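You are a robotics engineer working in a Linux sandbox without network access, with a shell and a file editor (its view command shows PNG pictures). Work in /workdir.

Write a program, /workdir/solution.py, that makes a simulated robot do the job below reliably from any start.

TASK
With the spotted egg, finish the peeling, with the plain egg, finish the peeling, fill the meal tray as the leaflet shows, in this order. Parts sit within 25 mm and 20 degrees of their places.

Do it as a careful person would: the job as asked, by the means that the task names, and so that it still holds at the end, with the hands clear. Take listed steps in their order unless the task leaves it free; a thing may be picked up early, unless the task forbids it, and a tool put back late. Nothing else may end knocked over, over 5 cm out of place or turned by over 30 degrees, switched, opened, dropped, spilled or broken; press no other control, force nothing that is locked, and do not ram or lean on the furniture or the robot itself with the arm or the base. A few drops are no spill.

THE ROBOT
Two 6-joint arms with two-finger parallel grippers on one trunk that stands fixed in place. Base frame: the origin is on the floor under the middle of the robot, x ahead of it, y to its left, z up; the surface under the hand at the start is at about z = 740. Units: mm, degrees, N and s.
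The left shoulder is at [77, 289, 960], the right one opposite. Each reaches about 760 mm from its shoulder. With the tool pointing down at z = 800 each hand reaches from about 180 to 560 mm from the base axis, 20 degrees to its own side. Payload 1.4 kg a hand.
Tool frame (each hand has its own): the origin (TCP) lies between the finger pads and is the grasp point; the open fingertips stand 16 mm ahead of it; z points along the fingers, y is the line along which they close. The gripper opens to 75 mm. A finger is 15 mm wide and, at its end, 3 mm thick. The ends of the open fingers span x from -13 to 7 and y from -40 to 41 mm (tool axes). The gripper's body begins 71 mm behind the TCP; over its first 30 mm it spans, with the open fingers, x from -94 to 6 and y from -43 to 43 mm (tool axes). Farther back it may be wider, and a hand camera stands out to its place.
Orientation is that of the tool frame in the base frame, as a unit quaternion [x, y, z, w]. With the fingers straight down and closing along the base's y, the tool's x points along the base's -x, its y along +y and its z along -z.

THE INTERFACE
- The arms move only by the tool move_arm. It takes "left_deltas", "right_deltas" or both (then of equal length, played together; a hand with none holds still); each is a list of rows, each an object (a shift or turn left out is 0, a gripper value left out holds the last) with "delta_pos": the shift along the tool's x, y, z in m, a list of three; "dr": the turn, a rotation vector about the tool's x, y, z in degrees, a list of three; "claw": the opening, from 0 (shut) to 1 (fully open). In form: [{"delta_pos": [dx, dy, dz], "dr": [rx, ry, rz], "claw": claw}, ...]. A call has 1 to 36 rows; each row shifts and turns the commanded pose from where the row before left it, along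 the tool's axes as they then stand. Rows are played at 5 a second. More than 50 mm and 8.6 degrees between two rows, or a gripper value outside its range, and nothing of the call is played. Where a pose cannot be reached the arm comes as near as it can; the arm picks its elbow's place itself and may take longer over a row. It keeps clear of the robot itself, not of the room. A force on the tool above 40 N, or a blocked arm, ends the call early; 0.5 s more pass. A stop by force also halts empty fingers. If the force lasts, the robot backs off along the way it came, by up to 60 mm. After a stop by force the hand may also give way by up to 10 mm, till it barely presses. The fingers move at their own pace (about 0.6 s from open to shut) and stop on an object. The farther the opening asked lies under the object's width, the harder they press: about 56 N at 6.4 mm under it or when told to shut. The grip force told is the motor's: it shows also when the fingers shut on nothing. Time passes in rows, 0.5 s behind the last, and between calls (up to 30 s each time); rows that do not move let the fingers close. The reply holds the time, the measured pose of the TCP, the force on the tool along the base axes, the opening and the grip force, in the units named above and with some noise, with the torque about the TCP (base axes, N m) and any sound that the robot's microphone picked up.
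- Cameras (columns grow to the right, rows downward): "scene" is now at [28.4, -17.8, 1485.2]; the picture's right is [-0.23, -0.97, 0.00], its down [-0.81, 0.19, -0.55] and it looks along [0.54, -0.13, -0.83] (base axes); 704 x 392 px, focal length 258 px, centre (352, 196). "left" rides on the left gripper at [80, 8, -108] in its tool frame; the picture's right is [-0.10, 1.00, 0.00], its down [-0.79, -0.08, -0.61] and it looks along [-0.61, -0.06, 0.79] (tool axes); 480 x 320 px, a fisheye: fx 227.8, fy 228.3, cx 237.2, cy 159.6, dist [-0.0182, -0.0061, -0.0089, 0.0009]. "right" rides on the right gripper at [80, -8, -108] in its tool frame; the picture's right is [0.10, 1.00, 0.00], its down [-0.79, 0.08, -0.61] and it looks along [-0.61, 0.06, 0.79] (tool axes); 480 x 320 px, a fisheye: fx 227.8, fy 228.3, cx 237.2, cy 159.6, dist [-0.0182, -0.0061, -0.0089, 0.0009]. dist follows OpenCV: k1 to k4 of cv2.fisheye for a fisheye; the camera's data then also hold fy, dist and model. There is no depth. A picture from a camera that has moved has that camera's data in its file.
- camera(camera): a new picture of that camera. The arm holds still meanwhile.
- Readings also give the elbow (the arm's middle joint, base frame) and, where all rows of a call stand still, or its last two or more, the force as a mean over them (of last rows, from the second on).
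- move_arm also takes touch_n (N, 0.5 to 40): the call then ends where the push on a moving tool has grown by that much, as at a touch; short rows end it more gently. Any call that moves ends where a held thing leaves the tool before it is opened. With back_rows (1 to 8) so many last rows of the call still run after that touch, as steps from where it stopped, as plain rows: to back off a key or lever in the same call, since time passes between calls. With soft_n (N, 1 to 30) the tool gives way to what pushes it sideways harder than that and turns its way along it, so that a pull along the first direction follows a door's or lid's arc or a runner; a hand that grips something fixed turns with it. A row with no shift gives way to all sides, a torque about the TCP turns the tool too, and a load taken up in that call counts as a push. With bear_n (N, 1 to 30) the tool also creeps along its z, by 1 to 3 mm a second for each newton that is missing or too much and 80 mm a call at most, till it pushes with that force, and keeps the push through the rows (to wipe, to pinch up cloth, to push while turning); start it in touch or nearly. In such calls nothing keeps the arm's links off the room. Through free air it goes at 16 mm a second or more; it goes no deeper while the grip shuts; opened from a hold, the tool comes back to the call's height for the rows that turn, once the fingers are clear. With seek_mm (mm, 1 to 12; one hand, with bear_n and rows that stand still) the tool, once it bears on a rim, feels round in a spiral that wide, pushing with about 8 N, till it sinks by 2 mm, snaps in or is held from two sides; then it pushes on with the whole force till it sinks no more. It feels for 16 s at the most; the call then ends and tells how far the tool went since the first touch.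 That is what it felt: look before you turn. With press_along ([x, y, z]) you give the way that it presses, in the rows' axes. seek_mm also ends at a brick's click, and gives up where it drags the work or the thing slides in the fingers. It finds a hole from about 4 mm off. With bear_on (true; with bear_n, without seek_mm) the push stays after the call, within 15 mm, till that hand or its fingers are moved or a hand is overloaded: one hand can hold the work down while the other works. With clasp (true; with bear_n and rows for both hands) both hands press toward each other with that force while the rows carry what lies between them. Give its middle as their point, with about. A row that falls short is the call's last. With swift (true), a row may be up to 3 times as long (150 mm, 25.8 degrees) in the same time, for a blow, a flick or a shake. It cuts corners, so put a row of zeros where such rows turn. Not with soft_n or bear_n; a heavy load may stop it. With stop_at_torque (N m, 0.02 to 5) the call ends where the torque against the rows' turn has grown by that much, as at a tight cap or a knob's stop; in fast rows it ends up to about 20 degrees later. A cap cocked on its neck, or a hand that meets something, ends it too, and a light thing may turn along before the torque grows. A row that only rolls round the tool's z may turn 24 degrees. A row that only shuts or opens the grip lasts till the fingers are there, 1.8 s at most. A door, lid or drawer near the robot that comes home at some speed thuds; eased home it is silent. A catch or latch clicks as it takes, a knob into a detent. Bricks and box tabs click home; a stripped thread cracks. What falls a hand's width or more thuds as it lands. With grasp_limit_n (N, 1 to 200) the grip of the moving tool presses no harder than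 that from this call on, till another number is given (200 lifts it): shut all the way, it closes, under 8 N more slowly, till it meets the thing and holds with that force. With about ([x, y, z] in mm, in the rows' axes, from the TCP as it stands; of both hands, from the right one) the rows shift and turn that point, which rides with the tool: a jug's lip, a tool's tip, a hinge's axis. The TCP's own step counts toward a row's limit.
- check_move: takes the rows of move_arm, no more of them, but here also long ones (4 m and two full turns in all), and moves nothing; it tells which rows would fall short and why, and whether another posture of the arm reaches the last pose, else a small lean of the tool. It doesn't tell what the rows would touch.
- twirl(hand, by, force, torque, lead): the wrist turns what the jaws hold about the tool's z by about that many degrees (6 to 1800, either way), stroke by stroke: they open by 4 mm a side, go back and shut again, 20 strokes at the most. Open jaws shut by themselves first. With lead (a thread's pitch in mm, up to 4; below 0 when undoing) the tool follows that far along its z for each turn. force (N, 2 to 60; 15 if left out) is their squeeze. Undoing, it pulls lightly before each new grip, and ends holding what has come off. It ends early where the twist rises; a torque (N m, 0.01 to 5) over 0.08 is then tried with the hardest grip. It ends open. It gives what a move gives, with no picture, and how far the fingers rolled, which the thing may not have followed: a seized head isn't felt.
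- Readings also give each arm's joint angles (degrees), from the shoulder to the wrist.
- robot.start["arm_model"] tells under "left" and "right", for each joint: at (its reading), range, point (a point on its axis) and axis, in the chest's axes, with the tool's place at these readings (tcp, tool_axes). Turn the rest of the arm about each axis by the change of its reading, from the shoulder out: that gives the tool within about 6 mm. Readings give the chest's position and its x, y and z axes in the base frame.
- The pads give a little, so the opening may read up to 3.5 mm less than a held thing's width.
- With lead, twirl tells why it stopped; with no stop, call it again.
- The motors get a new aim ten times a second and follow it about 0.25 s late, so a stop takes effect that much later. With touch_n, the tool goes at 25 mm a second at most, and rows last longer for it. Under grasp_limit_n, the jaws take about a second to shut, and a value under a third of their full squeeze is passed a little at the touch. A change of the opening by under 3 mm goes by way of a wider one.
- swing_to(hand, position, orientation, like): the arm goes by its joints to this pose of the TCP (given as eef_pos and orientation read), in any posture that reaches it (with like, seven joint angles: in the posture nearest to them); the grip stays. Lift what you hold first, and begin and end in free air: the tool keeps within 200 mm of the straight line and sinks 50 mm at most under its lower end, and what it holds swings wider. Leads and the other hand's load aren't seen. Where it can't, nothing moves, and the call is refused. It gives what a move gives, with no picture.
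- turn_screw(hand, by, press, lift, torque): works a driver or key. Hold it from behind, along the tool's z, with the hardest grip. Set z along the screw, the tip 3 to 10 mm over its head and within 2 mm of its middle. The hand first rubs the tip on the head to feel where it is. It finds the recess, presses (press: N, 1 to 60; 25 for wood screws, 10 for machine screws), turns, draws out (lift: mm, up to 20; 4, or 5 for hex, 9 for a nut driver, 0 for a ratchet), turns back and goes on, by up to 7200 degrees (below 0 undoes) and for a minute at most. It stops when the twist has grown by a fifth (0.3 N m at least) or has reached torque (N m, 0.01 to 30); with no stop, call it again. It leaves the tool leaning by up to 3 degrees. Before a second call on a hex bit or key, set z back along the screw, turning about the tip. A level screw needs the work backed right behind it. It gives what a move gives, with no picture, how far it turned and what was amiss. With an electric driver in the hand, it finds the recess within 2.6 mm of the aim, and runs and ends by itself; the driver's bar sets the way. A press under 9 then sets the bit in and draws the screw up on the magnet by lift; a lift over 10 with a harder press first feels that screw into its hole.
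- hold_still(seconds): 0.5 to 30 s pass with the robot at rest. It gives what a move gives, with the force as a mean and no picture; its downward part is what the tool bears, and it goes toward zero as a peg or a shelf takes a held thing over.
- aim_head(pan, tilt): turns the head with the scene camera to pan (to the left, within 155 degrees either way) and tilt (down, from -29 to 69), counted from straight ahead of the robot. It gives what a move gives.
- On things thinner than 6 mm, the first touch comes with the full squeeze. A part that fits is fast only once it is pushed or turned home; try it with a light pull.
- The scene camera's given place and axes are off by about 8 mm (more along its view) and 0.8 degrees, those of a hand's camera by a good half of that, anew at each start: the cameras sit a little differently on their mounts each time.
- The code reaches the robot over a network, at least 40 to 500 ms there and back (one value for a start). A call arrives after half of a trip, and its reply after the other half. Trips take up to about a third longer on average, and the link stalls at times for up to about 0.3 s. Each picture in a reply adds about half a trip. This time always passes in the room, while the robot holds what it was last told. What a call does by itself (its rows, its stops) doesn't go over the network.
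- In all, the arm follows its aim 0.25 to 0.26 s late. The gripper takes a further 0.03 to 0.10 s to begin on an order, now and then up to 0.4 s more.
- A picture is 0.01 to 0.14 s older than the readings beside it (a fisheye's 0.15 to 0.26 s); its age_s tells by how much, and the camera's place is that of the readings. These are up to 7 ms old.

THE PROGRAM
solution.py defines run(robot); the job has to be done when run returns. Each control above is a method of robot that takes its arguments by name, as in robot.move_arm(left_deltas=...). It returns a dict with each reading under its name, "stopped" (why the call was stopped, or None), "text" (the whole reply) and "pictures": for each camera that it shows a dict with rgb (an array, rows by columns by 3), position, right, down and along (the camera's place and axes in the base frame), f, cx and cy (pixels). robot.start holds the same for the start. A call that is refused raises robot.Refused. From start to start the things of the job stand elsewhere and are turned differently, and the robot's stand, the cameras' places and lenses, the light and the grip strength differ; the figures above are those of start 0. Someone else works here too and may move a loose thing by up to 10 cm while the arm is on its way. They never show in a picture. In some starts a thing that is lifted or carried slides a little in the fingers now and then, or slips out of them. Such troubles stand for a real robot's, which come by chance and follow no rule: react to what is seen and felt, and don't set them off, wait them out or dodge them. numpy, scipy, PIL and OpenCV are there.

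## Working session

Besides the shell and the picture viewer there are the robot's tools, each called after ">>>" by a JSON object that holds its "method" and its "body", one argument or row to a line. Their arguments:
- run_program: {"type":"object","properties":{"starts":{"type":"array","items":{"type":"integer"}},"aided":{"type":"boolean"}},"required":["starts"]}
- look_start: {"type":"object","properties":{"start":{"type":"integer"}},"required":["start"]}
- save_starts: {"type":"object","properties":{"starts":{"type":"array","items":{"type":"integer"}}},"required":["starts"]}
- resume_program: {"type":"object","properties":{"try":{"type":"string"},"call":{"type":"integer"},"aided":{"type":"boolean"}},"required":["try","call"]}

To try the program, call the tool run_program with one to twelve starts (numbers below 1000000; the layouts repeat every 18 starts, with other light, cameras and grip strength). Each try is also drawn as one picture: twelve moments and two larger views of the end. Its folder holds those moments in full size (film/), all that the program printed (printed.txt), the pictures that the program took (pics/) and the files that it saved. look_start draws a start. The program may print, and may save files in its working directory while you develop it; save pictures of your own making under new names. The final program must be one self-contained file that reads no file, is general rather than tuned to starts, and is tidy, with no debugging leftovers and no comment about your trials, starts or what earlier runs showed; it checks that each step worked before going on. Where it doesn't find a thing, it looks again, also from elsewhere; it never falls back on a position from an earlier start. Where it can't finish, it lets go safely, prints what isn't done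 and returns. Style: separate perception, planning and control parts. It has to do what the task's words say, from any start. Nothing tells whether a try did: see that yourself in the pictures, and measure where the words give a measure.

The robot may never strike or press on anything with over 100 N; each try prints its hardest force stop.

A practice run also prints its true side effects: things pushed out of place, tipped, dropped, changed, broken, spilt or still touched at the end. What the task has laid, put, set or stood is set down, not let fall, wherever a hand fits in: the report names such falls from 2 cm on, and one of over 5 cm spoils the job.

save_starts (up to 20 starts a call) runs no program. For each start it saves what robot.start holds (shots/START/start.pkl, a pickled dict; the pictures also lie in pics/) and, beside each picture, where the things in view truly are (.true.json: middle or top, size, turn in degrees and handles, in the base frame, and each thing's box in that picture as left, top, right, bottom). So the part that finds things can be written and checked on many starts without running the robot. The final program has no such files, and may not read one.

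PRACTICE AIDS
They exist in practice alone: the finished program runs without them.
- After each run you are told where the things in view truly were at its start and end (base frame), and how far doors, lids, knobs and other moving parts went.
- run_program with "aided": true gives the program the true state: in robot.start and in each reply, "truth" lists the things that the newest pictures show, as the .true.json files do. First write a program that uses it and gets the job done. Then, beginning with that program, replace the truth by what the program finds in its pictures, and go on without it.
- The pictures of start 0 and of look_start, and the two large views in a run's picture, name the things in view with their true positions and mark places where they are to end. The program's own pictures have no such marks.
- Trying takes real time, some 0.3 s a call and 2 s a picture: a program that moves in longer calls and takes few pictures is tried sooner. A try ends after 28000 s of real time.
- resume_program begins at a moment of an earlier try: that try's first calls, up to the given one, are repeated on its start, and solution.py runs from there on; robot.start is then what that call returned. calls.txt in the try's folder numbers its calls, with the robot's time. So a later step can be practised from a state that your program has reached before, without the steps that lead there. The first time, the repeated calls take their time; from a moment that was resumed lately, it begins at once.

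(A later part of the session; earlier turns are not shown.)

```bash
cd /workdir; wc -l src/*.py; cat src/e_job.py
```

```text
   362 src/a_geometry.py
   768 src/b_perception.py
   730 src/c_planning.py
   263 src/d_control.py
   535 src/e_job.py
  2658 total

# ======================================================================
# The job
# ======================================================================

HEAD_AIMS = ((-5, 56), (-25, 50), (15, 50), (-5, 66))
LAST_LOOK = 28.0            # height above a grasp from which the hand aims for the last time
CARRY_HEIGHT = 44.0
RUB_FORCE, EGG_FORCE, FIRM_FORCE, SCOUR_FORCE, FAR_FORCE = 2, 8, 15, 20, 30
SCOUR_DEPTHS = (19, 25)     # how far the command lies below the floor for a first and a second try
DRAW_DEPTH, SCOOP_DEPTH = 20, 30
REMOTE = 705.0              # from this distance on, a thing that escapes the fingers may end out of reach
SHELL_AREA = 450.0          # the least that shows of a loose piece, in mm²
SHELL_THICKNESS = 1.7       # what a piece adds to the opening once it is loose under a pad
RAGGED = 0.65               # an egg's outline is rounder than this unless a piece is pinched with it


class Job:
    def __init__(self, robot):
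        self.robot = robot
        self.table = Table()
        self.arms = [Arm(robot, hand) for hand in SIDE]
        self.active = self.arms[0]      # the arm that moved last
        self.held = None                # the thing in its hand
        self.hold = None                # the pose of that thing in the tool's frame
        self.held_width = 0.0
        self.setback = None             # the setback that is still to be recovered from
        self.shown = []                 # the things that the last look showed
        self.drawn = []                 # the vessels that have been drawn nearer
        self.returned = []              # an egg for each time that shell came along with it

    # ------------------------------------------------------------ moving about

    def travel(self, arm, goal, opening=FULL_OPENING):
        """Take an arm over the things to a pose, with the other arm out of the way."""
        for other in self.arms:
            if other is not arm:
                self.park(other)
        self.fly(arm, goal, opening)

    def fly(self, arm, goal, opening=FULL_OPENING):
        self.active = arm
        if self.held is None:
            arm.fly(plan_path(self.table, arm, goal, opening), 0, opening)
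        else:
            arm.fly(plan_path(self.table, arm, goal, arm.opening, self.held), 4)
            self.track(arm)

    def is_parked(self, arm):
        return norm(at(arm.pose) - at(parking(arm.hand))) < 40

    def park(self, *arms):
        for arm in arms:
            if not self.is_parked(arm):
                self.fly(arm, parking(arm.hand))

    def track(self, arm):
        """Let the held thing's pose follow the hand."""
        if self.held is not None:
            self.held.pose = arm.pose @ self.hold

    def is_holding(self, arm):
        return self.held is not None and arm.opening > self.held_width - 14

    # ------------------------------------------------------------ looking

    def wide_views(self):
        """Views of the whole table: the scene camera's with several aims, then those of the hands."""
        for pan, tilt in HEAD_AIMS:
            self.park(*self.arms)
            self.robot.aim_head(pan=pan, tilt=tilt)
            picture = self.robot.camera(camera='scene')['pictures']['scene']
            yield View(picture, camera_pose(picture))
        for arm in self.arms:
            for tool in lookouts(arm.hand):
                self.travel(arm, tool)
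                yield arm.look()

    def find_all(self):
        """Look over the table, from one place after another, until everything has been seen."""
        table = self.table
        for view in self.wide_views():
            survey(view, table, [thing for thing in table.everything if thing.pose is None])
            if table.things == table.everything:
                return

    def look(self, arm, *wanted):
        """Look with a hand's camera, and correct the arm and the things near it. The wanted things must show."""
        view, tool = arm.look(), arm.pose
        if self.held is not None:
            if not self.is_holding(arm):
                raise Setback(f'the {self.held.name} has slipped out')
            self.track(arm)
            pose = fit_held(view, self.held, tool)
            if pose is not None:
                self.held.pose, self.hold = pose, inverse(tool) @ pose
            hide_food(view, self.held)
        self.shown, error = inspect(view, self.table, tool, (4, 2) if arm.gaugings else (8, 3), wanted, self.held)
        arm.correct(error, any(thing.kind in HOLLOWS for thing in self.shown))
        self.track(arm)
        for thing in wanted:
            if thing not in self.shown:
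                raise Lost(thing)
        return view.moved(arm.pose @ inverse(tool))

    def overlook(self, thing, *more, plan=viewpoint):
        """A view from above that shows a thing, and maybe more."""
        require(thing, *more)
        move = cheapest(self.arms, partial(plan, self.table, thing))
        if move is None:
            raise Stuck(thing)
        self.travel(move.arm, move.place)
        return self.look(move.arm, thing, *more)

    def examine(self, *things):
        """Like overlook, from other sides if need be; None if no view shows the things."""
        views = []
        return views[0] if self.persist(lambda: views.append(self.overlook(*things)), lambda: views, 4) else None

    def seek(self, thing):
        """Look for a lost thing where it last was, then wherever a wide view shows one like it."""
        last, ruled_out = thing.pose, []
        with suppress(Setback):
            self.overlook(thing)
            return
        for view in self.wide_views():
            if not survey(view, self.table, [thing], ruled_out):
                continue
            with suppress(Lost):
                if thing.pose is not last:
                    self.overlook(thing)
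                return
            ruled_out.append(at(thing.pose))
            if last is None:
                thing.pose = None
            else:
                note_pose(self.table, thing, last)
                last = thing.pose

    # ------------------------------------------------------------ gripping

    def approach(self, thing, move, plan, above=raised, opening=FULL_OPENING):
        """Bring the hand over a thing, and return the move as `plan(arm, bound)` renews it after each look."""
        arm = move.arm
        for looks in range(6):
            self.travel(arm, above(move.grasp.tool), opening)
            self.look(arm, thing)
            move = plan(arm, np.inf)
            if move is None:
                raise Setback(f'no way to get at the {thing.name}')
            if is_close(arm.pose, above(move.grasp.tool), looks):
                return move
        raise Setback(f'the hand did not come to rest over the {thing.name}')

    def reach_for(self, thing, move, plan):
        """Bring the open fingers just above a thing, and aim them for the last time."""
        move = self.approach(thing, move, plan)
        grasp, before = move.grasp, thing.pose
        move.arm.come_over(grasp.tool, LAST_LOOK, raised, grasp.width + 2 * grasp.gap)
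        self.look(move.arm, thing)
        if norm(at(thing.pose) - at(before)) > 12:
            raise Setback(f'the {thing.name} has moved')
        grasp.tool = shift(at(thing.pose) - at(before)) @ grasp.tool
        return move

    def pick_up(self, thing, grasps_of, places_for, force):
        """Take a thing with a grasp that suits one of the places that `places_for(arm, fine)` gives;
        returns the move, or None if no arm has one."""
        def plan(arm, bound):
            return plan_move(self.table, arm, thing, grasps_of(thing), places_for(arm, False), bound)

        move = cheapest(self.arms, plan)
        if move is None:
            return None
        move = self.reach_for(thing, move, plan)
        arm, grasp = move.arm, move.grasp
        arm.come_down(grasp.tool)
        if is_scoop(grasp.tool):
            arm.scoop(grasp.tool, SCOOP_DEPTH, grasp.width + 4)
        else:
            arm.settle(grasp.tool, 2.0)
        arm.grip(force)
        if not -9 < arm.opening - grasp.width < 7:
            raise Missed(thing)
        self.held, self.held_width = thing, arm.opening
        self.hold = gripped(thing, grasp.tool if is_scoop(grasp.tool) else arm.pose)
        self.lift(arm)
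        return move

    def lift(self, arm):
        """Lift the held thing to the height at which it is carried."""
        self.track(arm)
        position = at(self.held.pose)
        arm.rise(max(0, self.table.at_rest(self.held.kind, position)[2] + CARRY_HEIGHT - position[2]))
        self.track(arm)

    def placing(self, arm, places_for):
        """The tool's pose for the best of the places that the held thing can be brought to."""
        grasp = Grasps(arm.pose[None], np.array([arm.opening + 1]), np.array([RELEASE_GAP]), np.zeros(1))
        move = best_place(self.table, arm, self.held, grasp, places_for(arm, True))
        if move is None:
            raise Setback(f'no room to set the {self.held.name} down')
        return move.place

    def carry(self, arm, place, places_for, *vessel):
        """Carry the held thing over a place, renewing that after each look; returns the place."""
        for looks in range(5):
            self.travel(arm, lifted(place, CARRY_HEIGHT))
            self.look(arm, *vessel)
            place = self.placing(arm, places_for)
            if is_close(arm.pose, lifted(place, CARRY_HEIGHT), looks):
                break
        return place

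    def lay_down(self, arm, place, places_for, *vessel):
        """Set the held thing down at the best of the places, and see where it has come to rest."""
        thing = self.held
        place = self.carry(arm, place, places_for, *vessel)
        arm.come_over(place, LAST_LOOK, lifted)
        arm.take_up_slack()
        arm.go(lifted(place, -2), 9)
        self.let_go(arm, release_opening(self.table, thing, arm.pose, arm.opening + 1.5))
        self.look(arm, thing)

    def let_go(self, arm, opening, pressed=False):
        """Open the fingers as far as there is room, lift the hand if it is among the things, and open it fully.
        A hand that may be `pressed` on something goes straight up first, so as not to drag it along.
        Fingers that can't open then have lifted a vessel from inside, and set it down again."""
        self.track(arm)
        if self.held is not None:
            note_pose(self.table, self.held, self.held.pose)
            self.held = None
        for egg in self.table.eggs:
            egg.certainty = 0.0
        low, width = arm.pose, arm.opening
        arm.release(opening)
        if at(low)[2] < TABLE_Z + 75:
            if pressed:
                arm.rise(15)
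            arm.go(raised(arm.pose, HOVER + 5), 15)
        arm.set_fingers(FULL_OPENING, 2)
        if arm.opening < FULL_OPENING - 3:
            arm.go(low, 6)
            arm.set_fingers(width + 1.5)
            raise Setback('the fingers were wedged')

    def transfer(self, thing, grasps_of, places_for, *vessel, force=FIRM_FORCE):
        """Move a thing to one of the places; False if no arm can."""
        dish = self.table.dish
        among_shell = thing.peeled and dish.covers(at(thing.pose))
        move = self.pick_up(thing, grasps_of, places_for, EGG_FORCE if thing.kind is EGG else force)
        if move is None:
            return False
        if among_shell and not dish.covers(at(move.place)) and self.returned.count(thing) < 3:
            self.check_for_shell(move.arm)
        self.lay_down(move.arm, move.place, places_for, *vessel)
        return True

    def draw_nearer(self, thing):
        """Draw a thing a little nearer with the shut fingers, laid on top of a food or dipped into a vessel;
        False if no arm can. No vessel is drawn twice."""
        is_vessel = thing.kind in HOLLOWS
        plan = partial(plan_tug if is_vessel else plan_draw, self.table, thing)
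        move = None if thing in self.drawn else cheapest(self.arms, plan)
        if move is None:
            return False
        move = self.approach(thing, move, plan, lifted, 0.0)
        self.drawn += [thing] * is_vessel
        move.arm.draw(move.grasp.tool, move.place, 0 if is_vessel else DRAW_DEPTH)
        self.look(move.arm, thing)
        return True

    # ------------------------------------------------------------ setbacks

    def set_aside(self, arm):
        """Set the held thing down at the nearest free place."""
        self.lift(arm)
        self.look(arm)
        places = spare_places(self.table, self.held)
        self.lay_down(arm, self.placing(arm, lambda arm, fine: places), lambda arm, fine: places)

    def recover(self):
        """After a setback: set down what is held, lift the hand clear, and find what was lost."""
        arm, thing = self.active, self.held
        arm.shunned.append(arm.pose)
        arm.wait_for_fingers()
        if self.is_holding(arm):
            self.set_aside(arm)
        else:
            self.let_go(arm, arm.opening + 10, pressed=True)
            if thing is not None:
                self.look(arm, thing)
        if isinstance(self.setback, Lost):
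            self.seek(self.setback.thing)
            for food in self.table.contents(self.setback.thing):
                if food not in self.shown:
                    self.seek(food)
        self.setback = None

    def persist(self, step, done, tries):
        """Repeat a step until it is done, with a recovery after each setback."""
        for arm in self.arms:
            arm.shunned = []
        while tries > 0:
            try:
                if self.setback is not None:
                    self.recover()
                if not done():
                    step()
                if done():
                    return True
                tries -= 1
            except Setback as setback:
                print('Setback:', setback)
                self.setback = setback
                tries -= setback.tries_used
        return False

    # ------------------------------------------------------------ peeling

    def scour_egg(self, egg, piece, work):
        """Take an egg up and rub a piece of its shell off on the floor of the dish, until that is seen to lie there."""
        table = self.table

        def scouring(arm, fine):
            return scouring_places(table, arm, egg, piece)

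        move = self.pick_up(egg, side_grasps, scouring, SCOUR_FORCE)
        if move is None:
            return self.turn_egg(egg)
        arm = move.arm
        spot = self.carry(arm, move.place, scouring, table.dish) @ self.hold
        hover, before = arm.pose, litter_at(table, at(spot)[None], 36)

        def came_off():
            return litter_at(table, at(spot)[None], 36) > before + SHELL_AREA

        for depth in SCOUR_DEPTHS:
            place = spot @ inverse(self.hold)
            arm.come_over(place, LAST_LOOK, lifted)
            arm.scour(place, depth, SCOUR_SWAY + 5)
            work[piece] -= 0.3 if piece == UNDERSIDE else 0.2
            arm.go(hover, 12)
            self.look(arm)
            if came_off():
                work[piece] = 0
                break
        self.put_back(arm)
        if came_off():
            work[piece] = 0

    def put_back(self, arm):
        """Lay the held egg at a clean place in the dish."""
        def resting(arm, fine):
            return resting_places(self.table, arm, self.held)

        self.lay_down(arm, self.placing(arm, resting), resting, self.table.dish)

    def check_for_shell(self, arm):
        """Look at the held egg against the bare table, and put it back if a loose piece has come along."""
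        egg = self.held
        self.travel(arm, showing_pose(self.table, arm, egg))
        if raggedness(arm.look(), egg) > RAGGED:
            self.returned.append(egg)
            self.put_back(arm)
            raise Setback(f'a piece of shell came along with the {egg.name}')

    def turn_egg(self, egg):
        """Lay an egg that can't be worked on where it is at a better place in the dish."""
        if not (self.transfer(egg, grasps_for, lambda arm, fine: resting_places(self.table, arm, egg), self.table.dish)
                or self.bring_nearer(egg)):
            raise Stuck(egg)

    def rub_flanks(self, egg, work):
        """Slide the lightly shut fingers down an egg's flanks, until both pieces are felt to come loose and part them."""
        def plan(arm, bound):
            return plan_rub(self.table, arm, egg, bound)

        move = cheapest(self.arms, plan) if self.table.dish.covers(at(egg.pose)) else None
        if move is None:
            return self.turn_egg(egg)
        move = self.reach_for(egg, move, plan)
        arm, top = move.arm, raised(move.grasp.tool, RUB_TO - RUB_FROM - 1)
        arm.come_down(top)
        for _ in range(3):
            arm.settle(top, 2.0)
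            arm.grip(RUB_FORCE)
            if not -6 < arm.opening - move.grasp.width < 7:
                raise Missed(egg)
            parted = arm.opening + 1.6 * SHELL_THICKNESS
            work[FLANKS] -= arm.stroke_down(RUB_TO - RUB_FROM, lambda: arm.opening > parted) / 25
            if arm.opening > parted:
                work[FLANKS] = 0
            if work[FLANKS] <= 0:
                break
            arm.set_fingers(arm.opening + 8)
            arm.go(top, 8)
        self.let_go(arm, release_opening(self.table, egg, arm.pose, arm.opening + 1.5))
        self.look(arm, egg)

    def peel(self, egg):
        """Take the shell off an egg. A piece is done with once it was seen or felt to come loose,
        or has been rubbed several times as far as a piece needs."""
        work = dict.fromkeys((UNDERSIDE, CAP, FLANKS), 1.0)

        def step():
            require(self.table.dish, egg)
            piece = next(piece for piece in work if work[piece] > 0)
            if piece == FLANKS:
                self.rub_flanks(egg, work)
            else:
                self.scour_egg(egg, piece, work)

        egg.peeled = self.persist(step, lambda: max(work.values()) <= 0, 24)
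        return egg.peeled

    # ------------------------------------------------------------ filling the tray

    def bring_nearer(self, thing):
        """Carry a thing that is hard to get at to a handier spot, or draw it there; False if no arm can."""
        if thing not in self.shown:
            self.overlook(thing)
            return True
        distance, wall = distance_out(thing), wall_before(self.table, thing)
        if distance > REMOTE and wall is None and self.draw_nearer(thing) and distance_out(thing) < distance - 4:
            return True
        nearer, force = nearer_places(self.table, thing), FAR_FORCE if thing.kind.period else FIRM_FORCE
        return (self.transfer(thing, partial(far_grasps, self.table), lambda arm, fine: nearer, force=force)
                or wall is not None and self.draw_nearer(wall) or self.draw_nearer(thing))

    def make_room(self, food):
        """Set the other egg or roll down anew if it lies in the tray, but well off its place."""
        table = self.table
        for twin in table.contents(table.tray):
            if twin.kind is food.kind and twin is not food and not is_served(table, twin, 9, 9):
                self.transfer(twin, grasps_for, partial(meal_places, table, twin), table.tray)

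    def serve(self, food):
        """Take a food to its place, by way of other spots if no arm can do it in one move.
        An egg is lifted out of its loose shell by its ends, or by its flanks if that brought a piece along."""
        table, relayed = self.table, False

        def is_done():
            return is_served(table, food, 17, 15)

        def step():
            nonlocal relayed
            require(table.tray, food)
            match_rolls(table)
            in_shell = food.peeled and table.dish.covers(at(food.pose)) and not relayed
            grasps_of = (end_grasps, side_grasps)[self.returned.count(food) % 2] if in_shell else grasps_for
            if is_done() or self.transfer(food, grasps_of, partial(meal_places, table, food), table.tray):
                return
            relay = relay_places(table, self.arms, food, meal_place(table, food))
            if relay is None:
                self.make_room(food)
                raise Stuck(table.tray)
            if self.transfer(food, grasps_of, lambda arm, fine: relay):
                relayed = True
            elif in_shell:
                self.turn_egg(food)
            elif not self.bring_nearer(food):
                raise Stuck(food)

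        self.persist(step, is_done, 20)

    def confirm(self, food):
        """Whether a food lies well within the bounds of its place, by a look from above and, in doubt, from a second side."""
        table = self.table

        def step():
            self.overlook(food, table.tray, plan=top_view if food.kind is EGG else viewpoint)
            self.active.shunned.append(self.active.pose)

        if is_served(table, food, 60, 90):
            self.persist(step, lambda: food in self.shown and is_served(table, food, 15, 12), 2)
        return is_served(table, food, 19, 15)

    def fill_tray(self):
        table = self.table
        view = self.examine(table.tray)
        if view is None:
            return
        table.tray.pose = tray_direction(view, table.tray.pose)
        nearer_roll_first(table)
        astray = table.foods
        for _ in range(3):
            for food in astray:
                self.serve(food)
            self.shown = []
            astray = [food for food in table.foods if not self.confirm(food)]
            if not astray:
                return

    # ------------------------------------------------------------ from start to end

    def work(self):
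        table = self.table
        self.persist(self.find_all, lambda: table.things == table.everything, 1)
        self.examine(table.dish, *table.eggs)
        if all(self.peel(egg) for egg in table.eggs):
            self.fill_tray()

    def withdraw(self):
        """Leave both hands empty and clear of the table."""
        def clear():
            return self.held is None and all(map(self.is_parked, self.arms))

        def lower_and_open():
            arm = self.active
            if self.held is not None:
                self.track(arm)
                arm.go(shift(self.table.at_rest(self.held.kind, at(self.held.pose)) - at(self.held.pose)) @ arm.pose, 6)
            self.let_go(arm, arm.opening + 10)

        for _ in range(3):
            if self.persist(lambda: self.park(*self.arms), clear, 3):
                return
            self.setback = None
            self.persist(lower_and_open, lambda: self.held is None, 1)

    def report(self):
        undone = [f'the {egg.name} is not peeled' for egg in self.table.eggs if not egg.peeled]
        undone += [f'the {food.name} is not in its place' for food in self.table.foods if not is_served(self.table, food, 25, 20)]
        print('Not done: ' + '; '.join(undone) + '.' if undone else 'Both eggs are peeled and the tray is filled.')


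def run(robot):
    job = Job(robot)
    try:
        job.work()
    except Exception as error:
        print('The work was broken off:', repr(error))
    job.withdraw()
    job.report()
```

```bash
cd /workdir; cat dev/pics.py; python dev/pics.py 055_start245 560 680 6 0.55
```

```text
# pics.py RUN FROMCALL TOCALL cols scale [step]: the program's own pictures
import sys,glob,cv2,json,os,numpy as np
run,a,b,cols,sc=sys.argv[1],int(sys.argv[2]),int(sys.argv[3]),int(sys.argv[4]),float(sys.argv[5]); st=int(sys.argv[6]) if len(sys.argv)>6 else 1
fs=sorted([f for f in glob.glob(f'/workdir/runs/{run}/pics/*.png') if a<=int(os.path.basename(f).split('_')[0])<=b],key=lambda f:int(os.path.basename(f).split('_')[0]))[::st]
ims=[]
for f in fs:
    im=cv2.resize(cv2.imread(f),(int(480*sc),int(320*sc)),interpolation=cv2.INTER_AREA); j=json.load(open(f[:-3]+'json'))
    cv2.putText(im,os.path.basename(f)[:-4]+' '+str(np.round(j['position']).astype(int).tolist()),(3,12),0,.4,(0,255,255),1); ims.append(im)
while len(ims)%cols: ims.append(0*ims[0])
cv2.imwrite('/workdir/tmp/a.png',np.vstack([np.hstack(ims[i:i+cols]) for i in range(0,len(ims),cols)])); print(len(fs))
23
```

View /workdir/tmp/a.png

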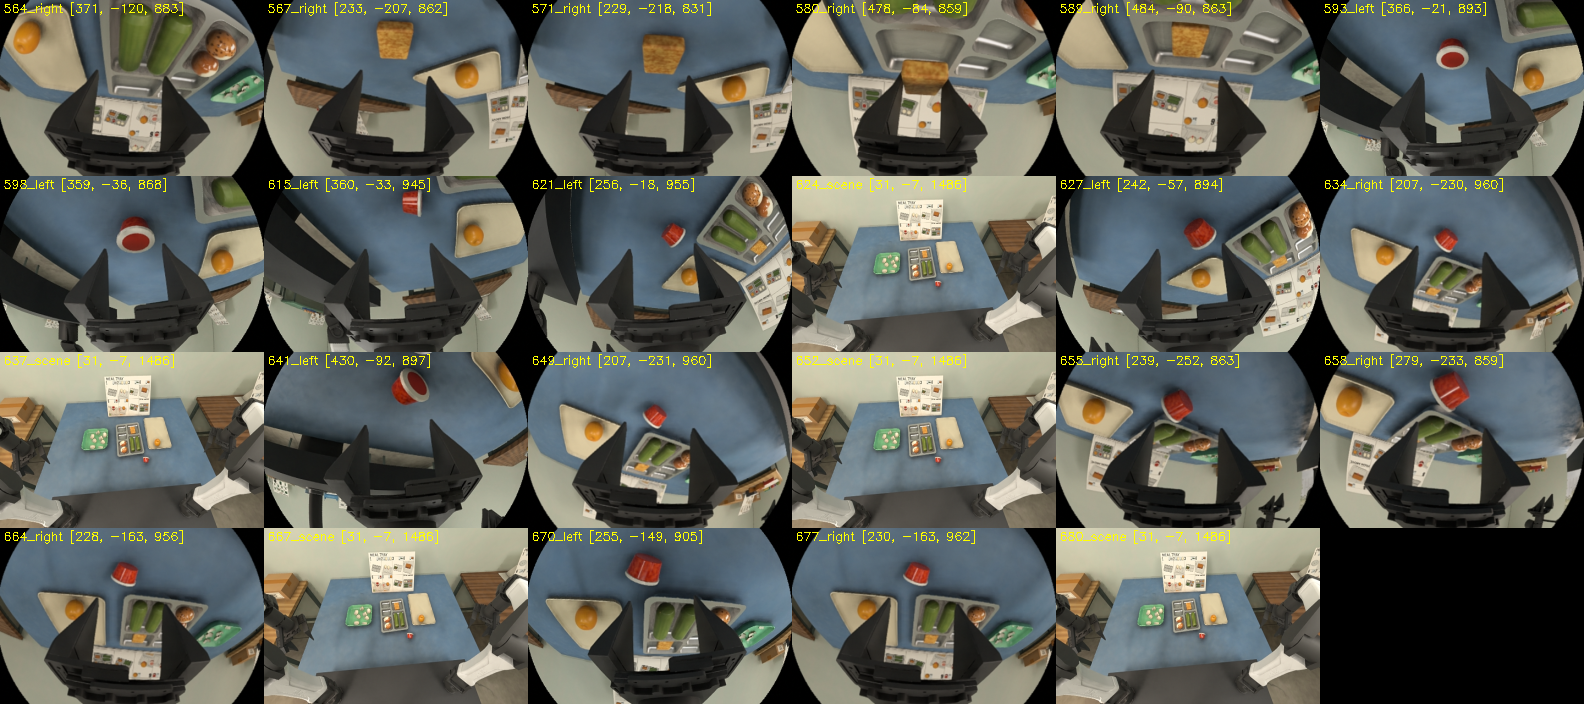

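```bash
cd /workdir; ls runs/055_start245; ls runs/055_start245/pics | grep png | sort -n | awk -F_ '$1>560' | tr '\n' ' '; echo; grep -n camera runs/055_start245/calls.txt | awk '{print $1}' | cut -d: -f1 | tr '\n' ' ' | tail -c 500; echo; sed -n 540,590p runs/055_start245/calls.txt | tr '\n' ';'; cat runs/055_start245/pics/598_left.json; cat runs/055_start245/pics/615_left.json
```

```text
calls.txt
film
film.png
pics
printed.txt
solution.py
564_right.png 567_right.png 571_right.png 580_right.png 589_right.png 593_left.png 598_left.png 615_left.png 621_left.png 624_scene.png 627_left.png 634_right.png 637_scene.png 641_left.png 649_right.png 652_scene.png 655_right.png 658_right.png 664_right.png 667_scene.png 670_left.png 677_right.png 680_scene.png 683_left.png 690_right.png 694_left.png 698_left.png 714_right.png 717_scene.png 720_left.png 727_right.png 730_scene.png 734_left.png 742_right.png 745_scene.png 748_right.png 754_right.png 757_scene.png 760_right.png 763_right.png 767_right.png 778_right.png 781_right.png 790_right.png 795_left.png 801_left.png 804_scene.png 807_left.png 810_scene.png 812_scene.png 814_scene.png 817_left.png 820_left.png 824_right.png 827_right.png 831_left.png 834_left.png 837_left.png 843_left.png 852_left.png 860_left.png 863_left.png 867_right.png 871_right.png 875_left.png 878_left.png 
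129 132 139 152 166 169 178 181 185 195 206 217 220 229 232 237 247 259 262 270 273 277 285 292 295 300 309 316 319 323 337 341 345 350 357 360 368 374 378 391 394 403 406 411 418 421 429 433 437 445 454 457 460 466 479 487 490 493 503 510 513 517 525 534 538 543 559 565 568 571 578 581 585 593 596 599 602 608 611 614 621 624 627 634 638 642 657 660 663 670 673 677 685 688 691 697 700 703 706 710 721 724 733 737 743 746 749 752 754 756 759 762 766 769 773 776 779 785 793 801 804 808 812 816 819 
540 950.6 s move_arm;541 951.6 s move_arm;542 952.6 s move_arm;543 952.9 s camera;544 954.2 s move_arm;545 956.0 s move_arm;546 957.0 s move_arm;547 958.0 s move_arm;548 960.5 s move_arm;549 961.7 s move_arm;550 964.0 s move_arm;551 965.3 s move_arm;552 966.5 s move_arm;553 967.7 s move_arm;554 969.3 s move_arm;555 970.5 s move_arm;556 972.5 s move_arm;557 974.0 s move_arm;558 975.0 s move_arm;559 975.3 s camera;560 976.8 s move_arm;561 978.2 s move_arm;562 979.4 s move_arm;563 982.2 s move_arm;564 983.1 s move_arm;565 983.4 s camera;566 991.3 s move_arm;567 992.5 s aim_head;568 992.8 s camera;569 1002.1 s move_arm;570 1003.1 s move_arm;571 1003.3 s camera;572 1005.5 s move_arm;573 1006.8 s move_arm;574 1008.0 s move_arm;575 1015.3 s move_arm;576 1018.9 s move_arm;577 1019.9 s move_arm;578 1020.1 s camera;579 1024.0 s move_arm;580 1025.3 s aim_head;581 1025.6 s camera;582 1035.6 s move_arm;583 1036.9 s move_arm;584 1037.9 s move_arm;585 1038.2 s camera;586 1039.8 s move_arm;587 1041.2 s move_arm;588 1042.3 s move_arm;589 1050.4 s move_arm;590 1051.6 s move_arm;{"position": [358.7, -35.7, 868.3], "right": [0.9358, -0.3431, 0.0818], "down": [-0.2272, -0.4088, 0.8839], "along": [-0.2698, -0.8457, -0.4605], "f": 227.8, "cx": 237.2, "cy": 159.6, "fy": 228.3, "dist": [-0.0182, -0.0061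, -0.0089, 0.0009], "model": "fisheye", "age_s": 0.225}{"position": [360.2, -33.3, 945.3], "right": [0.9375, -0.3393, 0.0767], "down": [-0.2229, -0.4165, 0.8813], "along": [-0.2671, -0.8434, -0.4661], "f": 227.8, "cx": 237.2, "cy": 159.6, "fy": 228.3, "dist": [-0.0182, -0.0061, -0.0089, 0.0009], "model": "fisheye", "age_s": 0.226}
```

```bash
cd /workdir; cat src/a_geometry.py
```

```text
"""Peel two eggs in their dish, then fill the meal tray as its leaflet shows.

Units are mm, degrees, N and s. A pose is a 4 x 4 matrix in the base frame;
most functions also take stacks of poses.
"""
from contextlib import suppress
from copy import copy
from dataclasses import dataclass, replace
from functools import cached_property, partial

import cv2
import numpy as np
from scipy.ndimage import map_coordinates
from scipy.optimize import least_squares, linear_sum_assignment
from scipy.spatial.transform import Rotation

# ======================================================================
# Geometry
# ======================================================================

X, Y, Z = np.eye(3)


def turn(axis, degrees):
    """Pose that turns about an axis through the origin."""
    vector = np.asarray(degrees, float)[..., None] * axis
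    T = np.zeros(vector.shape[:-1] + (4, 4))
    R = Rotation.from_rotvec(vector.reshape(-1, 3), degrees=True).as_matrix()
    T[..., :3, :3] = R.reshape(vector.shape[:-1] + (3, 3))
    T[..., 3, 3] = 1
    return T


def shift(offset):
    """Pose that only shifts."""
    offset = np.asarray(offset, float)
    T = np.tile(np.eye(4), offset.shape[:-1] + (1, 1))
    T[..., :3, 3] = offset
    return T


def at(T):
    """Position of a pose."""
    return T[..., :3, 3]


def attitude(T):
    """The pose without its position."""
    return shift(-at(T)) @ T


def inverse(T):
    return np.linalg.inv(T)


def transform(T, points):
    return points @ np.swapaxes(T[..., :3, :3], -1, -2) + at(T)[..., None, :]


def nudged(T, step):
    """The pose shifted by step[:3] and turned about its own origin by step[3:] (base axes)."""
    return shift(at(T) + step[..., :3]) @ turn(step[..., 3:], 1.0) @ attitude(T)


def step_between(A, B):
    """The step for which nudged(A, step) is B."""
    rotation = Rotation.from_matrix(B[:3, :3] @ A[:3, :3].T).as_rotvec(degrees=True)
    return np.r_[at(B) - at(A), rotation]


def angle_between(A, B):
    return np.degrees(np.arccos(np.clip((np.sum(A[..., :3, :3] * B[..., :3, :3], (-1, -2)) - 1) / 2, -1, 1)))


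def yaw_of(T):
    return np.degrees(np.arctan2(T[..., 1, 0], T[..., 0, 0]))


def level(position, yaw):
    """Pose of a thing that lies level."""
    return shift(position) @ turn(Z, yaw)


def levelled(T):
    """The pose without its slant."""
    return level(at(T), yaw_of(T))


def wrap(angle, period=360.0):
    return (angle + period / 2) % period - period / 2


def norm(vectors):
    return np.linalg.norm(vectors, axis=-1)


def unit(vectors):
    return vectors / (norm(vectors)[..., None] + 1e-9)


def dot(a, b):
    return np.sum(a * b, axis=-1)


def ramp(value, zero, one):
    return np.clip((value - zero) / (one - zero), 0, 1)


def combinations(*values):
    """All combinations of the values, as one flat array for each."""
    return [grid.ravel() for grid in np.meshgrid(*values, indexing='ij')]


def tool_attitude(closing, lean=0.0, tilt=0.0):
    """Fingers down and closing along the yaw `closing`; `lean` tips the hand about that
    line toward its camera, and `tilt` takes that line out of the level."""
    return turn(Z, np.asarray(closing) - 90) @ turn(X, tilt) @ turn(Y, 180 - np.asarray(lean))


def ground_grid(middle, reach, cell):
    """Points on a level grid about `middle`; rows run along x and columns along y."""
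    xs, ys = (np.arange(-int(r / cell), int(r / cell) + 1) * cell for r in np.broadcast_to(reach, 2))
    return middle + np.stack(np.meshgrid(xs, ys, [0], indexing='ij'), -1)[:, :, 0]


# ---------------------------------------------------------------- the arms

SIDE = {'left': 1, 'right': -1}
UPPER_ARM, FOREARM, WRIST_LINK, SHOULDER_OFFSET = 264.0, 252.24, 74.0, 20.0
FOREARM_KINK = 13.76
WRIST_IN_TOOL = np.array([-44.0, 0.0, -166.3])
CAMERA_IN_TOOL = np.array([80.0, 0.0, -108.0])
JOINT_LIMITS = np.array([[-140, 140], [-88, 118], [2, 175], [-88, 88], [-88, 88], [-118, 118]], float)
FULL_OPENING = 75.0
FINGERTIP = 16.0


def arm_base(hand):
    return np.array([60.0, 300.0 * SIDE[hand], 960.0])


def azimuth(hand, position):
    offset = position - arm_base(hand)
    return np.degrees(np.arctan2(offset[..., 1], offset[..., 0]))


def joints(hand, T):
    """Joint angles for a tool pose, and the length that the stretched arm would have to spare."""
    wrist = transform(T, WRIST_IN_TOOL[None])[..., 0, :] - arm_base(hand)
    swing = np.arctan2(wrist[..., 1], wrist[..., 0])
    out = np.stack([np.cos(swing), np.sin(swing), 0 * swing], -1)
    x, z = T[..., :3, 0], T[..., :3, 2]
    pitch = np.arctan2(dot(z, out), -z[..., 2])
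    r = dot(wrist, out) - WRIST_LINK * np.sin(pitch) - SHOULDER_OFFSET
    h = wrist[..., 2] + WRIST_LINK * np.cos(pitch)
    d = np.hypot(r, h)

    def corner(a, b, opposite):
        return np.degrees(np.arccos(np.clip((a * a + b * b - opposite ** 2) / (2 * a * b), -1, 1)))

    shoulder = np.degrees(np.arctan2(r, h)) - corner(UPPER_ARM, d, FOREARM)
    elbow = 180 - corner(UPPER_ARM, FOREARM, d) + FOREARM_KINK
    sideways = np.arcsin(np.clip(dot(z, np.cross(Z, out)), -1, 1))
    unrolled = -np.cos(pitch)[..., None] * out - np.sin(pitch)[..., None] * Z
    roll = np.arctan2(dot(x, np.cross(z, unrolled)), dot(x, unrolled))
    q = np.stack([np.degrees(swing), shoulder, elbow, 180 - np.degrees(pitch) - shoulder - elbow,
                  np.degrees(sideways), np.degrees(roll)], -1)
    return q, UPPER_ARM + FOREARM - d


def joint_slopes(hand, T):
    """How a tool's height and its tilt about x and y (rows) change with the arm's height and
    with each joint after the first (columns)."""
    swing, shoulder, elbow, pitch = np.radians(np.moveaxis(joints(hand, T)[0][..., :4, None], -2, 0))
    out = np.cos(swing) * X + np.sin(swing) * Y
    side, bend = np.cross(Z, out), shoulder + elbow + pitch
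    wrist = transform(T, WRIST_IN_TOOL[None])[..., 0, :]
    pivot = arm_base(hand) + SHOULDER_OFFSET * out
    points = [pivot, pivot + UPPER_ARM * np.sin(shoulder) * out, wrist - WRIST_LINK * np.sin(bend) * out, wrist, wrist]
    axes = [side, side, side, np.cos(bend) * out - np.sin(bend) * Z, T[..., :3, 2]]
    slopes = [np.concatenate([np.radians(np.cross(axis, at(T) - point)[..., 2:]), axis[..., :2]], -1)
              for axis, point in zip(axes, points)]
    return np.stack([np.broadcast_to(X, out.shape), *slopes], -1)


def reach_margin(hand, T):
    """How far a tool pose lies inside the arm's reach: the least of mm and degrees to spare."""
    q, spare = joints(hand, T)
    return np.minimum(spare, np.minimum(q - JOINT_LIMITS[:, 0], JOINT_LIMITS[:, 1] - q).min(-1))


# ---------------------------------------------------------------- the things

TABLE_Z = 740.0


def rounded_rectangle(length, width, radius, z):
    angle = np.radians(np.repeat([0, 90, 180, 270], 7) + np.tile(np.linspace(0, 90, 7), 4))
    corners = np.repeat([[1, 1], [-1, 1], [-1, -1], [1, -1]], 7, 0) * [length / 2 - radius, width / 2 - radius]
    return np.c_[corners + radius * np.c_[np.cos(angle), np.sin(angle)], np.full(len(angle), z)]


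def revolved(xs, radii):
    """Points on a body that is round about its x axis."""
    angle = np.radians(np.arange(0, 360, 12))
    return np.vstack([np.c_[np.full(len(angle), x), r * np.cos(angle), r * np.sin(angle)]
                      for x, r in zip(xs, radii)])


def ovoid(size, taper=0.0):
    angle = np.radians(np.linspace(4, 176, 21))
    return revolved(np.cos(angle), np.sin(angle) * (1 - taper * np.cos(angle))) * np.array(size) / 2


@dataclass(frozen=True, eq=False)
class Kind:
    """A sort of thing. Its frame is at its middle, with x along its length."""
    name: str
    size: tuple
    corner: float           # radius of its corners, seen from above
    edge: float             # radius of its upper and lower edges
    period: float           # turn about the vertical after which it looks the same; 0 if round
    outline: np.ndarray     # points whose silhouette has the kind's colour

    @property
    def half(self):
        return np.array(self.size, float) / 2


EGG_TAPER = 0.12
EGG = Kind('egg', (56.5, 44, 44), 22, 22, 360, ovoid((56, 43.4, 43.4), EGG_TAPER))
ROLL = Kind('roll', (118, 37, 35), 17.5, 17.5, 180,
            revolved([-58, -56, -52, -47, -41, 41, 47, 52, 56, 58],
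                     [7, 11, 15, 17.2, 18, 18, 17.2, 15, 11, 7]) * [1, 0.97, 0.93])
TEMPEH = Kind('tempeh', (68, 44, 19), 4, 2, 180,
              np.vstack([rounded_rectangle(69 - cut, 45 - cut, 6, z)
                         for cut, z in ((4, -9.5), (0, -7), (0, 6), (4, 8.5))]))
TUB = Kind('tub', (48, 48, 29), 24, 1, 0, rounded_rectangle(33.4, 33.4, 16.7, 15))
TUB_FROM_SIDE = np.vstack([TUB.outline, rounded_rectangle(42, 42, 21, 10), rounded_rectangle(36, 36, 18, -14.5)])
TANGERINE = Kind('tangerine', (52, 52, 46), 26, 23, 0, ovoid((54, 54, 54)))
DISH = Kind('dish', (210, 180, 30), 36, 0, 180,
            np.vstack([rounded_rectangle(210, 180, 36, 15), rounded_rectangle(186, 156, 25, -15)]))
PLATTER = Kind('platter', (200, 300, 14), 22, 0, 180, rounded_rectangle(200, 300, 22, 7))
TRAY = Kind('tray', (280, 216, 26), 18, 0, 360, rounded_rectangle(280, 216, 18, 13))

# The hollows of each vessel: floor thickness, how far the walls slope in, corner radius,
# and for each hollow its middle x, middle y, length and width at the rim.
HOLLOWS = {DISH: (3.0, 12.0, 33.0, [(0, 0, 204, 174)]),
           PLATTER: (4.0, 4.0, 19.0, [(0, 0, 194, 294)]),
           TRAY: (3.5, 4.0, 15.0, [(-73.4, 55.7, 110.2, 80.5), (22.5, 55.7, 62.4, 80.5), (95.8, 55.7, 66.3, 80.5),
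                                   (-54.4, -45.7, 148.2, 101.7), (78.8, -45.7, 99.7, 101.7)])}

# A grid just above the dish's floor (its own frame), on which loose shell is mapped.
FLOOR_CELL = 2.0
DISH_FLOOR = ground_grid((HOLLOWS[DISH][0] + 3 - DISH.half[2]) * Z, DISH.half[:2] - 12, FLOOR_CELL)

# The leaflet's frame is at the middle of its lower edge, with x pointing behind it.
LEAFLET_WIDTH, LEAFLET_LENGTH, LEAFLET_LEAN = 420.0, 297.0, 27.0

# What the leaflet shows, in its order: thing, kind, x, y and yaw in the tray's frame.
MEAL = (('spotted egg', EGG, -98.0, 55.7, 90.0), ('plain egg', EGG, -48.8, 55.7, 90.0),
        ('first roll', ROLL, -54.4, -22.7, 0.0), ('second roll', ROLL, -54.4, -68.7, 0.0),
        ('tempeh', TEMPEH, 78.8, -45.7, 0.0), ('tub', TUB, 22.5, 55.7, 0.0),
        ('tangerine', TANGERINE, 95.8, 55.7, 0.0))

# An egg's x points to its pointed end and its z to the patch that is already peeled.
# The shell that is left is in four pieces: opposite the patch, on the blunt end, and on both flanks.
UNDERSIDE, CAP, FLANKS = 'underside', 'blunt end', 'flanks'

# The edge of that shell: degrees round from the patch, and degrees from the pointed end.
SHELL_EDGE = np.array([[-180, 52], [-92, 43], [-55, 48], [-42, 58], [-30, 72], [-38, 103], [-20, 113], [-4, 121],
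                       [18, 106], [35, 102], [38, 64], [78, 53], [180, 52]], float)


def on_egg(around, from_tip):
    """Points on an egg (its own frame) and its normals there."""
    around, from_tip = np.radians(around), np.radians(from_tip)
    sphere = np.stack([np.cos(from_tip), np.sin(from_tip) * np.sin(around), np.sin(from_tip) * np.cos(around)], -1)
    return sphere * EGG.half * (1 - EGG_TAPER * sphere[:, :1] * [0, 1, 1]), unit(sphere / EGG.half)


def is_bare(points):
    """Which points on an egg (its own frame) had no shell to begin with."""
    around = np.degrees(np.arctan2(points[:, 1], points[:, 2]))
    from_tip = np.degrees(np.arccos(np.clip(points[:, 0] / EGG.half[0], -1, 1)))
    return from_tip < np.interp(around, np.sort(SHELL_EDGE[:, 0]), SHELL_EDGE[:, 1])


def prism_distance(points, half, corner, edge=0.0):
    """Signed distance to a box with rounded upright corners and rounded upper and lower edges."""
    dx, dy = abs(points[..., 0]) - half[0] + corner, abs(points[..., 1]) - half[1] + corner
    side = np.hypot(dx.clip(0), dy.clip(0)) + np.minimum(np.maximum(dx, dy), 0) - corner + edge
    dz = abs(points[..., 2]) - half[2] + edge
    return np.hypot(side.clip(0), dz.clip(0)) + np.minimum(np.maximum(side, dz), 0) - edge


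def hollow_distance(kind, points, floor=True):
    """Signed distance to the free space inside a vessel (its own frame), which is open upward."""
    thickness, slope, corner, hollows = HOLLOWS[kind]
    inset = slope * ramp(points[..., 2], kind.half[2], thickness - kind.half[2])
    middle_z = thickness - kind.half[2] + 500 if floor else 0
    return np.min([prism_distance(points - [x, y, middle_z], (length / 2 - inset, width / 2 - inset, 500), corner - inset)
                   for x, y, length, width in hollows], 0)


@dataclass(eq=False)
class Thing:
    name: str
    kind: Kind
    pose: np.ndarray = None
    peeled: bool = False
    certainty: float = 0.0      # weight of the views that an egg's attitude rests on

    @property
    def scale(self):
        return 0.96 if self.peeled else 1.0

    def distance(self, points, floor=True):
        """Signed distance from points to the thing's surface; of a vessel, with or without its floor."""
        local = transform(inverse(self.pose), points)
        outside = prism_distance(local, self.kind.half, self.kind.corner, self.kind.edge)
        if self.kind in HOLLOWS:
            near = outside < 40
            outside[near] = np.maximum(outside[near], -hollow_distance(self.kind, local[near], floor))
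        return outside

    def covers(self, position, margin=0.0):
        """Whether a position lies over or under the thing."""
        local = transform(inverse(self.pose), position[None])[0] * [1, 1, 0]
        return prism_distance(local, (*self.kind.half[:2], 500), self.kind.corner) < margin


class Table:
    """What stands on the table, as last seen."""

    def __init__(self):
        self.dish, self.tray, self.platter = (Thing(kind.name, kind) for kind in (DISH, TRAY, PLATTER))
        self.foods = [Thing(name, kind) for name, kind, *_ in MEAL]
        self.everything = [self.dish, self.tray, self.platter, *self.foods]
        self.leaflet = None
        self.litter = np.zeros(DISH_FLOOR.shape[:2])    # 1 where loose shell was last seen on the dish's floor

    @property
    def vessels(self):
        return [vessel for vessel in (self.dish, self.tray, self.platter) if vessel.pose is not None]

    @property
    def things(self):
        return [thing for thing in self.everything if thing.pose is not None]

    @property
    def eggs(self):
        return [food for food in self.foods if food.kind is EGG]

    def contents(self, thing):
        """The foods that lie in a thing."""
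        return [food for food in self.foods if thing in self.vessels and food.pose is not None and thing.covers(at(food.pose))]

    def at_rest(self, kind, position):
        """The position with the height that a thing of this kind has when it lies there."""
        floors = [HOLLOWS[v.kind][0] for v in self.vessels if kind not in HOLLOWS and v.covers(position)]
        return np.r_[position[:2], TABLE_Z + max(floors, default=0) + kind.half[2]]
```

```bash
cd /workdir; cat src/d_control.py
```

```text
# ======================================================================
# Control
# ======================================================================

LEAST_SPARE = 1.5                                       # mm of reach that keep the elbow from going straight
OUTWARD_DRIFT = 0.35                                    # of the hand, for each mm that its command lies below it
GAUGE_DOUBT = np.array([2.2, 0.8, 0.8])                 # of a measured height and tilt
JOINT_DOUBT = np.array([4.0, 0.5, 1.0, 1.5, 0.7, 2.0])  # of the arm's height and of the joints' readings


class Setback(Exception):
    """A step did not go as planned; the job looks again and retries."""
    tries_used = 1


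class Lost(Setback):
    """A thing is not where it was thought to be."""
    reason = 'is not where it was expected'

    def __init__(self, thing):
        super().__init__(f'the {thing.name} {self.reason}')
        self.thing = thing


class Missed(Lost):
    """The closing fingers did not find a thing, and may have pushed it."""
    reason = 'was not between the fingers'


class Stuck(Lost):
    """No move can be planned with a thing where it is thought to be; another look seldom helps."""
    reason = 'leaves no way to go on'
    tries_used = 7


def require(*things):
    for thing in things:
        if thing.pose is None:
            raise Lost(thing)


class Arm:
    """One arm with its gripper and camera. Its poses are true ones: the readings with their errors added."""

    def __init__(self, robot, hand):
        self.robot, self.hand = robot, hand
        self.gaugings = []              # errors in height and tilt measured on vessels, each with its joint slopes
        self.joint_errors = np.zeros(6)
        self.unexplained = np.zeros(3)  # what those leave of the error that was measured last
        self.mounts = []                # measured errors of the camera's place on the hand
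        self.shunned = []               # poses at which the present step met a setback
        self.tint = TABLE_TINT
        self._take(robot.start)
        self.command = self.measured_at = self.reading
        self.trim = np.zeros(6)         # what the command must be ahead of the pose, for sag and friction

    def _take(self, reply):
        self.reading = shift(reply[self.hand + '_eef_pos'])
        self.reading[:3, :3] = Rotation.from_quat(reply[self.hand + '_orientation']).as_matrix()
        self.opening = reply[self.hand + '_opening']

    def bias(self, tools):
        """The step from tool poses as they are read to the true ones."""
        away = norm(at(tools) - at(self.measured_at)) + 5 * angle_between(tools, self.measured_at)
        error = joint_slopes(self.hand, tools) @ self.joint_errors + np.multiply.outer(ramp(away, 700, 80), self.unexplained)
        return error @ np.eye(6)[2:5]

    def correct(self, step, gauged):
        """Take note of a measured error of the tool's pose; one `gauged` on a vessel also tells of the joints."""
        slopes, error = joint_slopes(self.hand, self.reading), step_between(self.reading, nudged(self.pose, step))[2:5]
        if gauged:
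            self.gaugings.append(np.c_[slopes, error] / GAUGE_DOUBT[:, None])
            rows = np.vstack([*self.gaugings, np.c_[np.diag(1 / JOINT_DOUBT), np.zeros(6)]])
            self.joint_errors = np.linalg.lstsq(rows[:, :-1], rows[:, -1], rcond=None)[0]
        self.unexplained, self.measured_at = error - slopes @ self.joint_errors, self.reading

    @property
    def pose(self):
        return nudged(self.reading, self.bias(self.reading))

    @property
    def aim(self):
        """The pose that the arm was last told to take."""
        untrimmed = nudged(self.command, -self.trim)
        return nudged(untrimmed, self.bias(untrimmed))

    def as_read(self, tools):
        return nudged(tools, -self.bias(nudged(tools, -self.bias(tools))))

    def reach_margin(self, tools, *changes):
        """The least margin of tool poses, and of those that the changes make of them."""
        tools = nudged(tools, -self.bias(tools))
        return np.min([reach_margin(self.hand, poses) for poses in (tools, *(change(tools) for change in changes))], 0)

    def _within_reach(self, commands):
        inward = unit((arm_base(self.hand) - at(commands)) * [1, 1, 0])
        for _ in range(25):
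            commands = shift(inward * (joints(self.hand, commands)[1] < LEAST_SPARE)[:, None]) @ commands
        return commands

    def _play(self, commands, opening=None, **options):
        """Send a row for each commanded pose."""
        rows, before = [], self.command
        for command in commands:
            step = step_between(np.eye(4), inverse(before) @ command)
            count = int(max(norm(step[:3]) / 49, norm(step[3:]) / 8.4)) + 1
            for pose in nudged(np.eye(4), np.outer(np.arange(count), step / count)):
                rows.append({'delta_pos': (pose[:3, :3].T @ step[:3] / count / 1000).tolist(), 'dr': (step[3:] / count).tolist()})
            before = command
        if opening is not None:
            rows[0]['claw'] = float(np.clip(opening / FULL_OPENING, 0, 1))
        for first in range(0, len(rows), 36):
            try:
                reply = self.robot.move_arm(**{self.hand + '_deltas': rows[first:first + 36]}, **options)
            except self.robot.Refused as refusal:
                raise Setback(f'a move of the {self.hand} arm was refused: {refusal}') from refusal
            self._take(reply)
            if reply['stopped'] or 'out of reach' in reply['text']:
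                self.command, self.trim = self.reading, np.zeros(6)
                raise Setback(f"the {self.hand} arm stopped: {reply['stopped'] or 'out of reach'}")
        self.command = commands[-1]

    def follow(self, path, opening=None):
        self._play(self._within_reach(nudged(self.as_read(path), self.trim)), opening)

    def fly(self, path, sag, opening=None):
        """Follow a long path. The command begins as far above it as the arm now hangs, and ends `sag` above it."""
        lag = max(at(self.command)[2] - at(self.reading)[2] - sag, 0)
        self.trim = np.r_[sag * Z, 0, 0, 0]
        self.follow(lifted(path, np.linspace(lag, 0, len(path))[:, None]), opening)

    def take_up_slack(self):
        """Carry the present lag of the arm over to the moves that follow."""
        self.trim = step_between(self.reading, self.command)

    def go(self, goal, pace, opening=None):
        """Go straight to a pose."""
        self.follow(straight(self.aim, goal, pace), opening)

    def settle(self, goal, tolerance=1.3, axes=(1, 1, 1)):
        """Correct the command until the tool is at a pose, along the given base axes."""
        for _ in range(3):
            miss = step_between(self.pose, goal) * np.r_[axes, 1, 1, 1]
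            if norm(miss[:3]) < tolerance:
                return
            self.trim = (self.trim + 0.9 * miss).clip([-14] * 3 + [-4] * 3, [14] * 3 + [4] * 3)
            self.go(goal, 8)

    def rise(self, height):
        """Lift the hand straight up by about a height, however far it hangs behind."""
        goal = lifted(self.pose, height)
        self.go(goal, 10)
        short = at(goal)[2] - at(self.pose)[2]
        if short > 12:
            self.go(lifted(goal, short), 10)

    def come_over(self, goal, height, above, opening=None):
        """Come to rest exactly at above(goal, height), from somewhat higher up."""
        self.take_up_slack()
        now = at(self.pose)[2] - at(goal)[2]
        if norm(at(above(goal, now)) - at(self.pose)) > 3 or angle_between(self.pose, goal) > 3:
            self.go(above(goal, max(now, height)), 15, opening)
        self.go(above(goal, height), 15, opening)
        self.settle(above(goal, height), 2.0, (1, 1, 0))

    def come_down(self, goal):
        """Bring the open hand down on a pose from just above it."""
        self.take_up_slack()
        start = raised(goal, at(self.pose)[2] - at(goal)[2])
        if norm(at(start) - at(self.pose)) > 1.5:
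            self.go(start, 8)
            self.settle(start, 1.5, (1, 1, 0))
        self.go(goal, 9)

    def set_fingers(self, opening, rows=3):
        self._play([self.command] * rows, opening)

    def release(self, opening):
        """Open the fingers, though not so far that they stay wedged between two walls."""
        width = self.opening
        self.set_fingers(opening)
        if self.opening < min(opening, FULL_OPENING) - 1.2:
            self.set_fingers(max(self.opening - 4, width + 1.5))

    def grip(self, force):
        self._play([self.command] * 2, 0, grasp_limit_n=force)
        self.wait_for_fingers()

    def wait_for_fingers(self):
        for _ in range(5):
            before = self.opening
            self._play([self.command] * 2)
            if abs(self.opening - before) < 0.6:
                return

    def _pressing(self, pose, depth):
        """The aim with which the tool presses straight down at a pose. The soft joints
        give way outward under a load, so that aim lies inward as well as below."""
        inward = unit((arm_base(self.hand) - at(pose)) * [1, 1, 0])
        return shift(depth * (OUTWARD_DRIFT * inward - Z)) @ pose

    def stroke_down(self, length, enough):
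        """Push the hand down step by step, for a length or until `enough()`; returns how far it went."""
        start, gone, depth = self.pose, 0.0, 5.0
        while gone < length and depth < 36 and not enough():
            depth += 4
            self.go(self._pressing(lifted(start, -gone), depth), 6)
            gone, depth = at(start)[2] - at(self.pose)[2], depth + gone - (at(start)[2] - at(self.pose)[2])
        self.go(self.pose, 12)
        return gone

    def rest_on_floor(self, pose, depth):
        """Lower the hand at a pose until it stays behind a command that lies a depth below it."""
        for _ in range(3):
            height = at(self.pose)[2]
            self.go(lifted(pose, height - at(pose)[2] - depth), 8)
            if at(self.pose)[2] > height - depth / 3:
                return

    def scoop(self, pose, depth, opening):
        """Rest the lower finger on the floor at a pose, and work it under what lies before it:
        the fingers close step by step to an opening, and the hand follows them down."""
        self.rest_on_floor(pose, depth)
        for narrower in np.linspace(self.opening, opening, 5)[1:]:
            self.go(lifted(self.aim, abs(pose[2, 1]) * (narrower - self.opening) / 2), 2, narrower)

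    def scour(self, pose, depth, sway):
        """Press what is held on the floor at a pose, and draw it to and fro along the closing line."""
        self.take_up_slack()
        pressed, across = self._pressing(pose, depth), sway * unit(pose[:3, 1] * [1, 1, 0])
        for side in (0, 1, -1, 1, -1, 0):
            self.go(shift(side * across) @ pressed, 12)
        self.go(pose, 12)

    def draw(self, start, end, depth):
        """Press the fingers on something at one pose, draw them to another and lift them."""
        self.take_up_slack()
        self.go(lifted(start, 12), 12)
        self.settle(lifted(start, 12), 2.0)
        self.take_up_slack()
        self.go(self._pressing(start, depth), 8)
        self.go(self._pressing(end, depth), 7)
        self.go(lifted(self.pose), 15)

    def look(self):
        """A view of the hand's camera once it is steady, with the hand itself marked as hidden."""
        for _ in range(4):
            before = self.reading
            self._play([self.command])
            if norm(step_between(before, self.reading) * [1, 1, 1, 3, 3, 3]) < 2.5:
                break
        picture = self.robot.camera(camera=self.hand)['pictures'][self.hand]
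        view = View(picture, camera_pose(picture), self.tint)
        self.tint = view.tint
        mount = inverse(self.reading) @ view.pose
        if len(self.mounts) < 5 and self.opening > FULL_OPENING - 1.5:
            error = mount_error(view, self.reading)
            if error is not None:
                self.mounts.append(step_between(mount, inverse(self.reading) @ nudged(view.pose, error)))
        view.pose = self.pose @ nudged(mount, np.median(self.mounts or [np.zeros(6)], 0))
        hide_hand(view, self.pose, self.opening)
        return view
```

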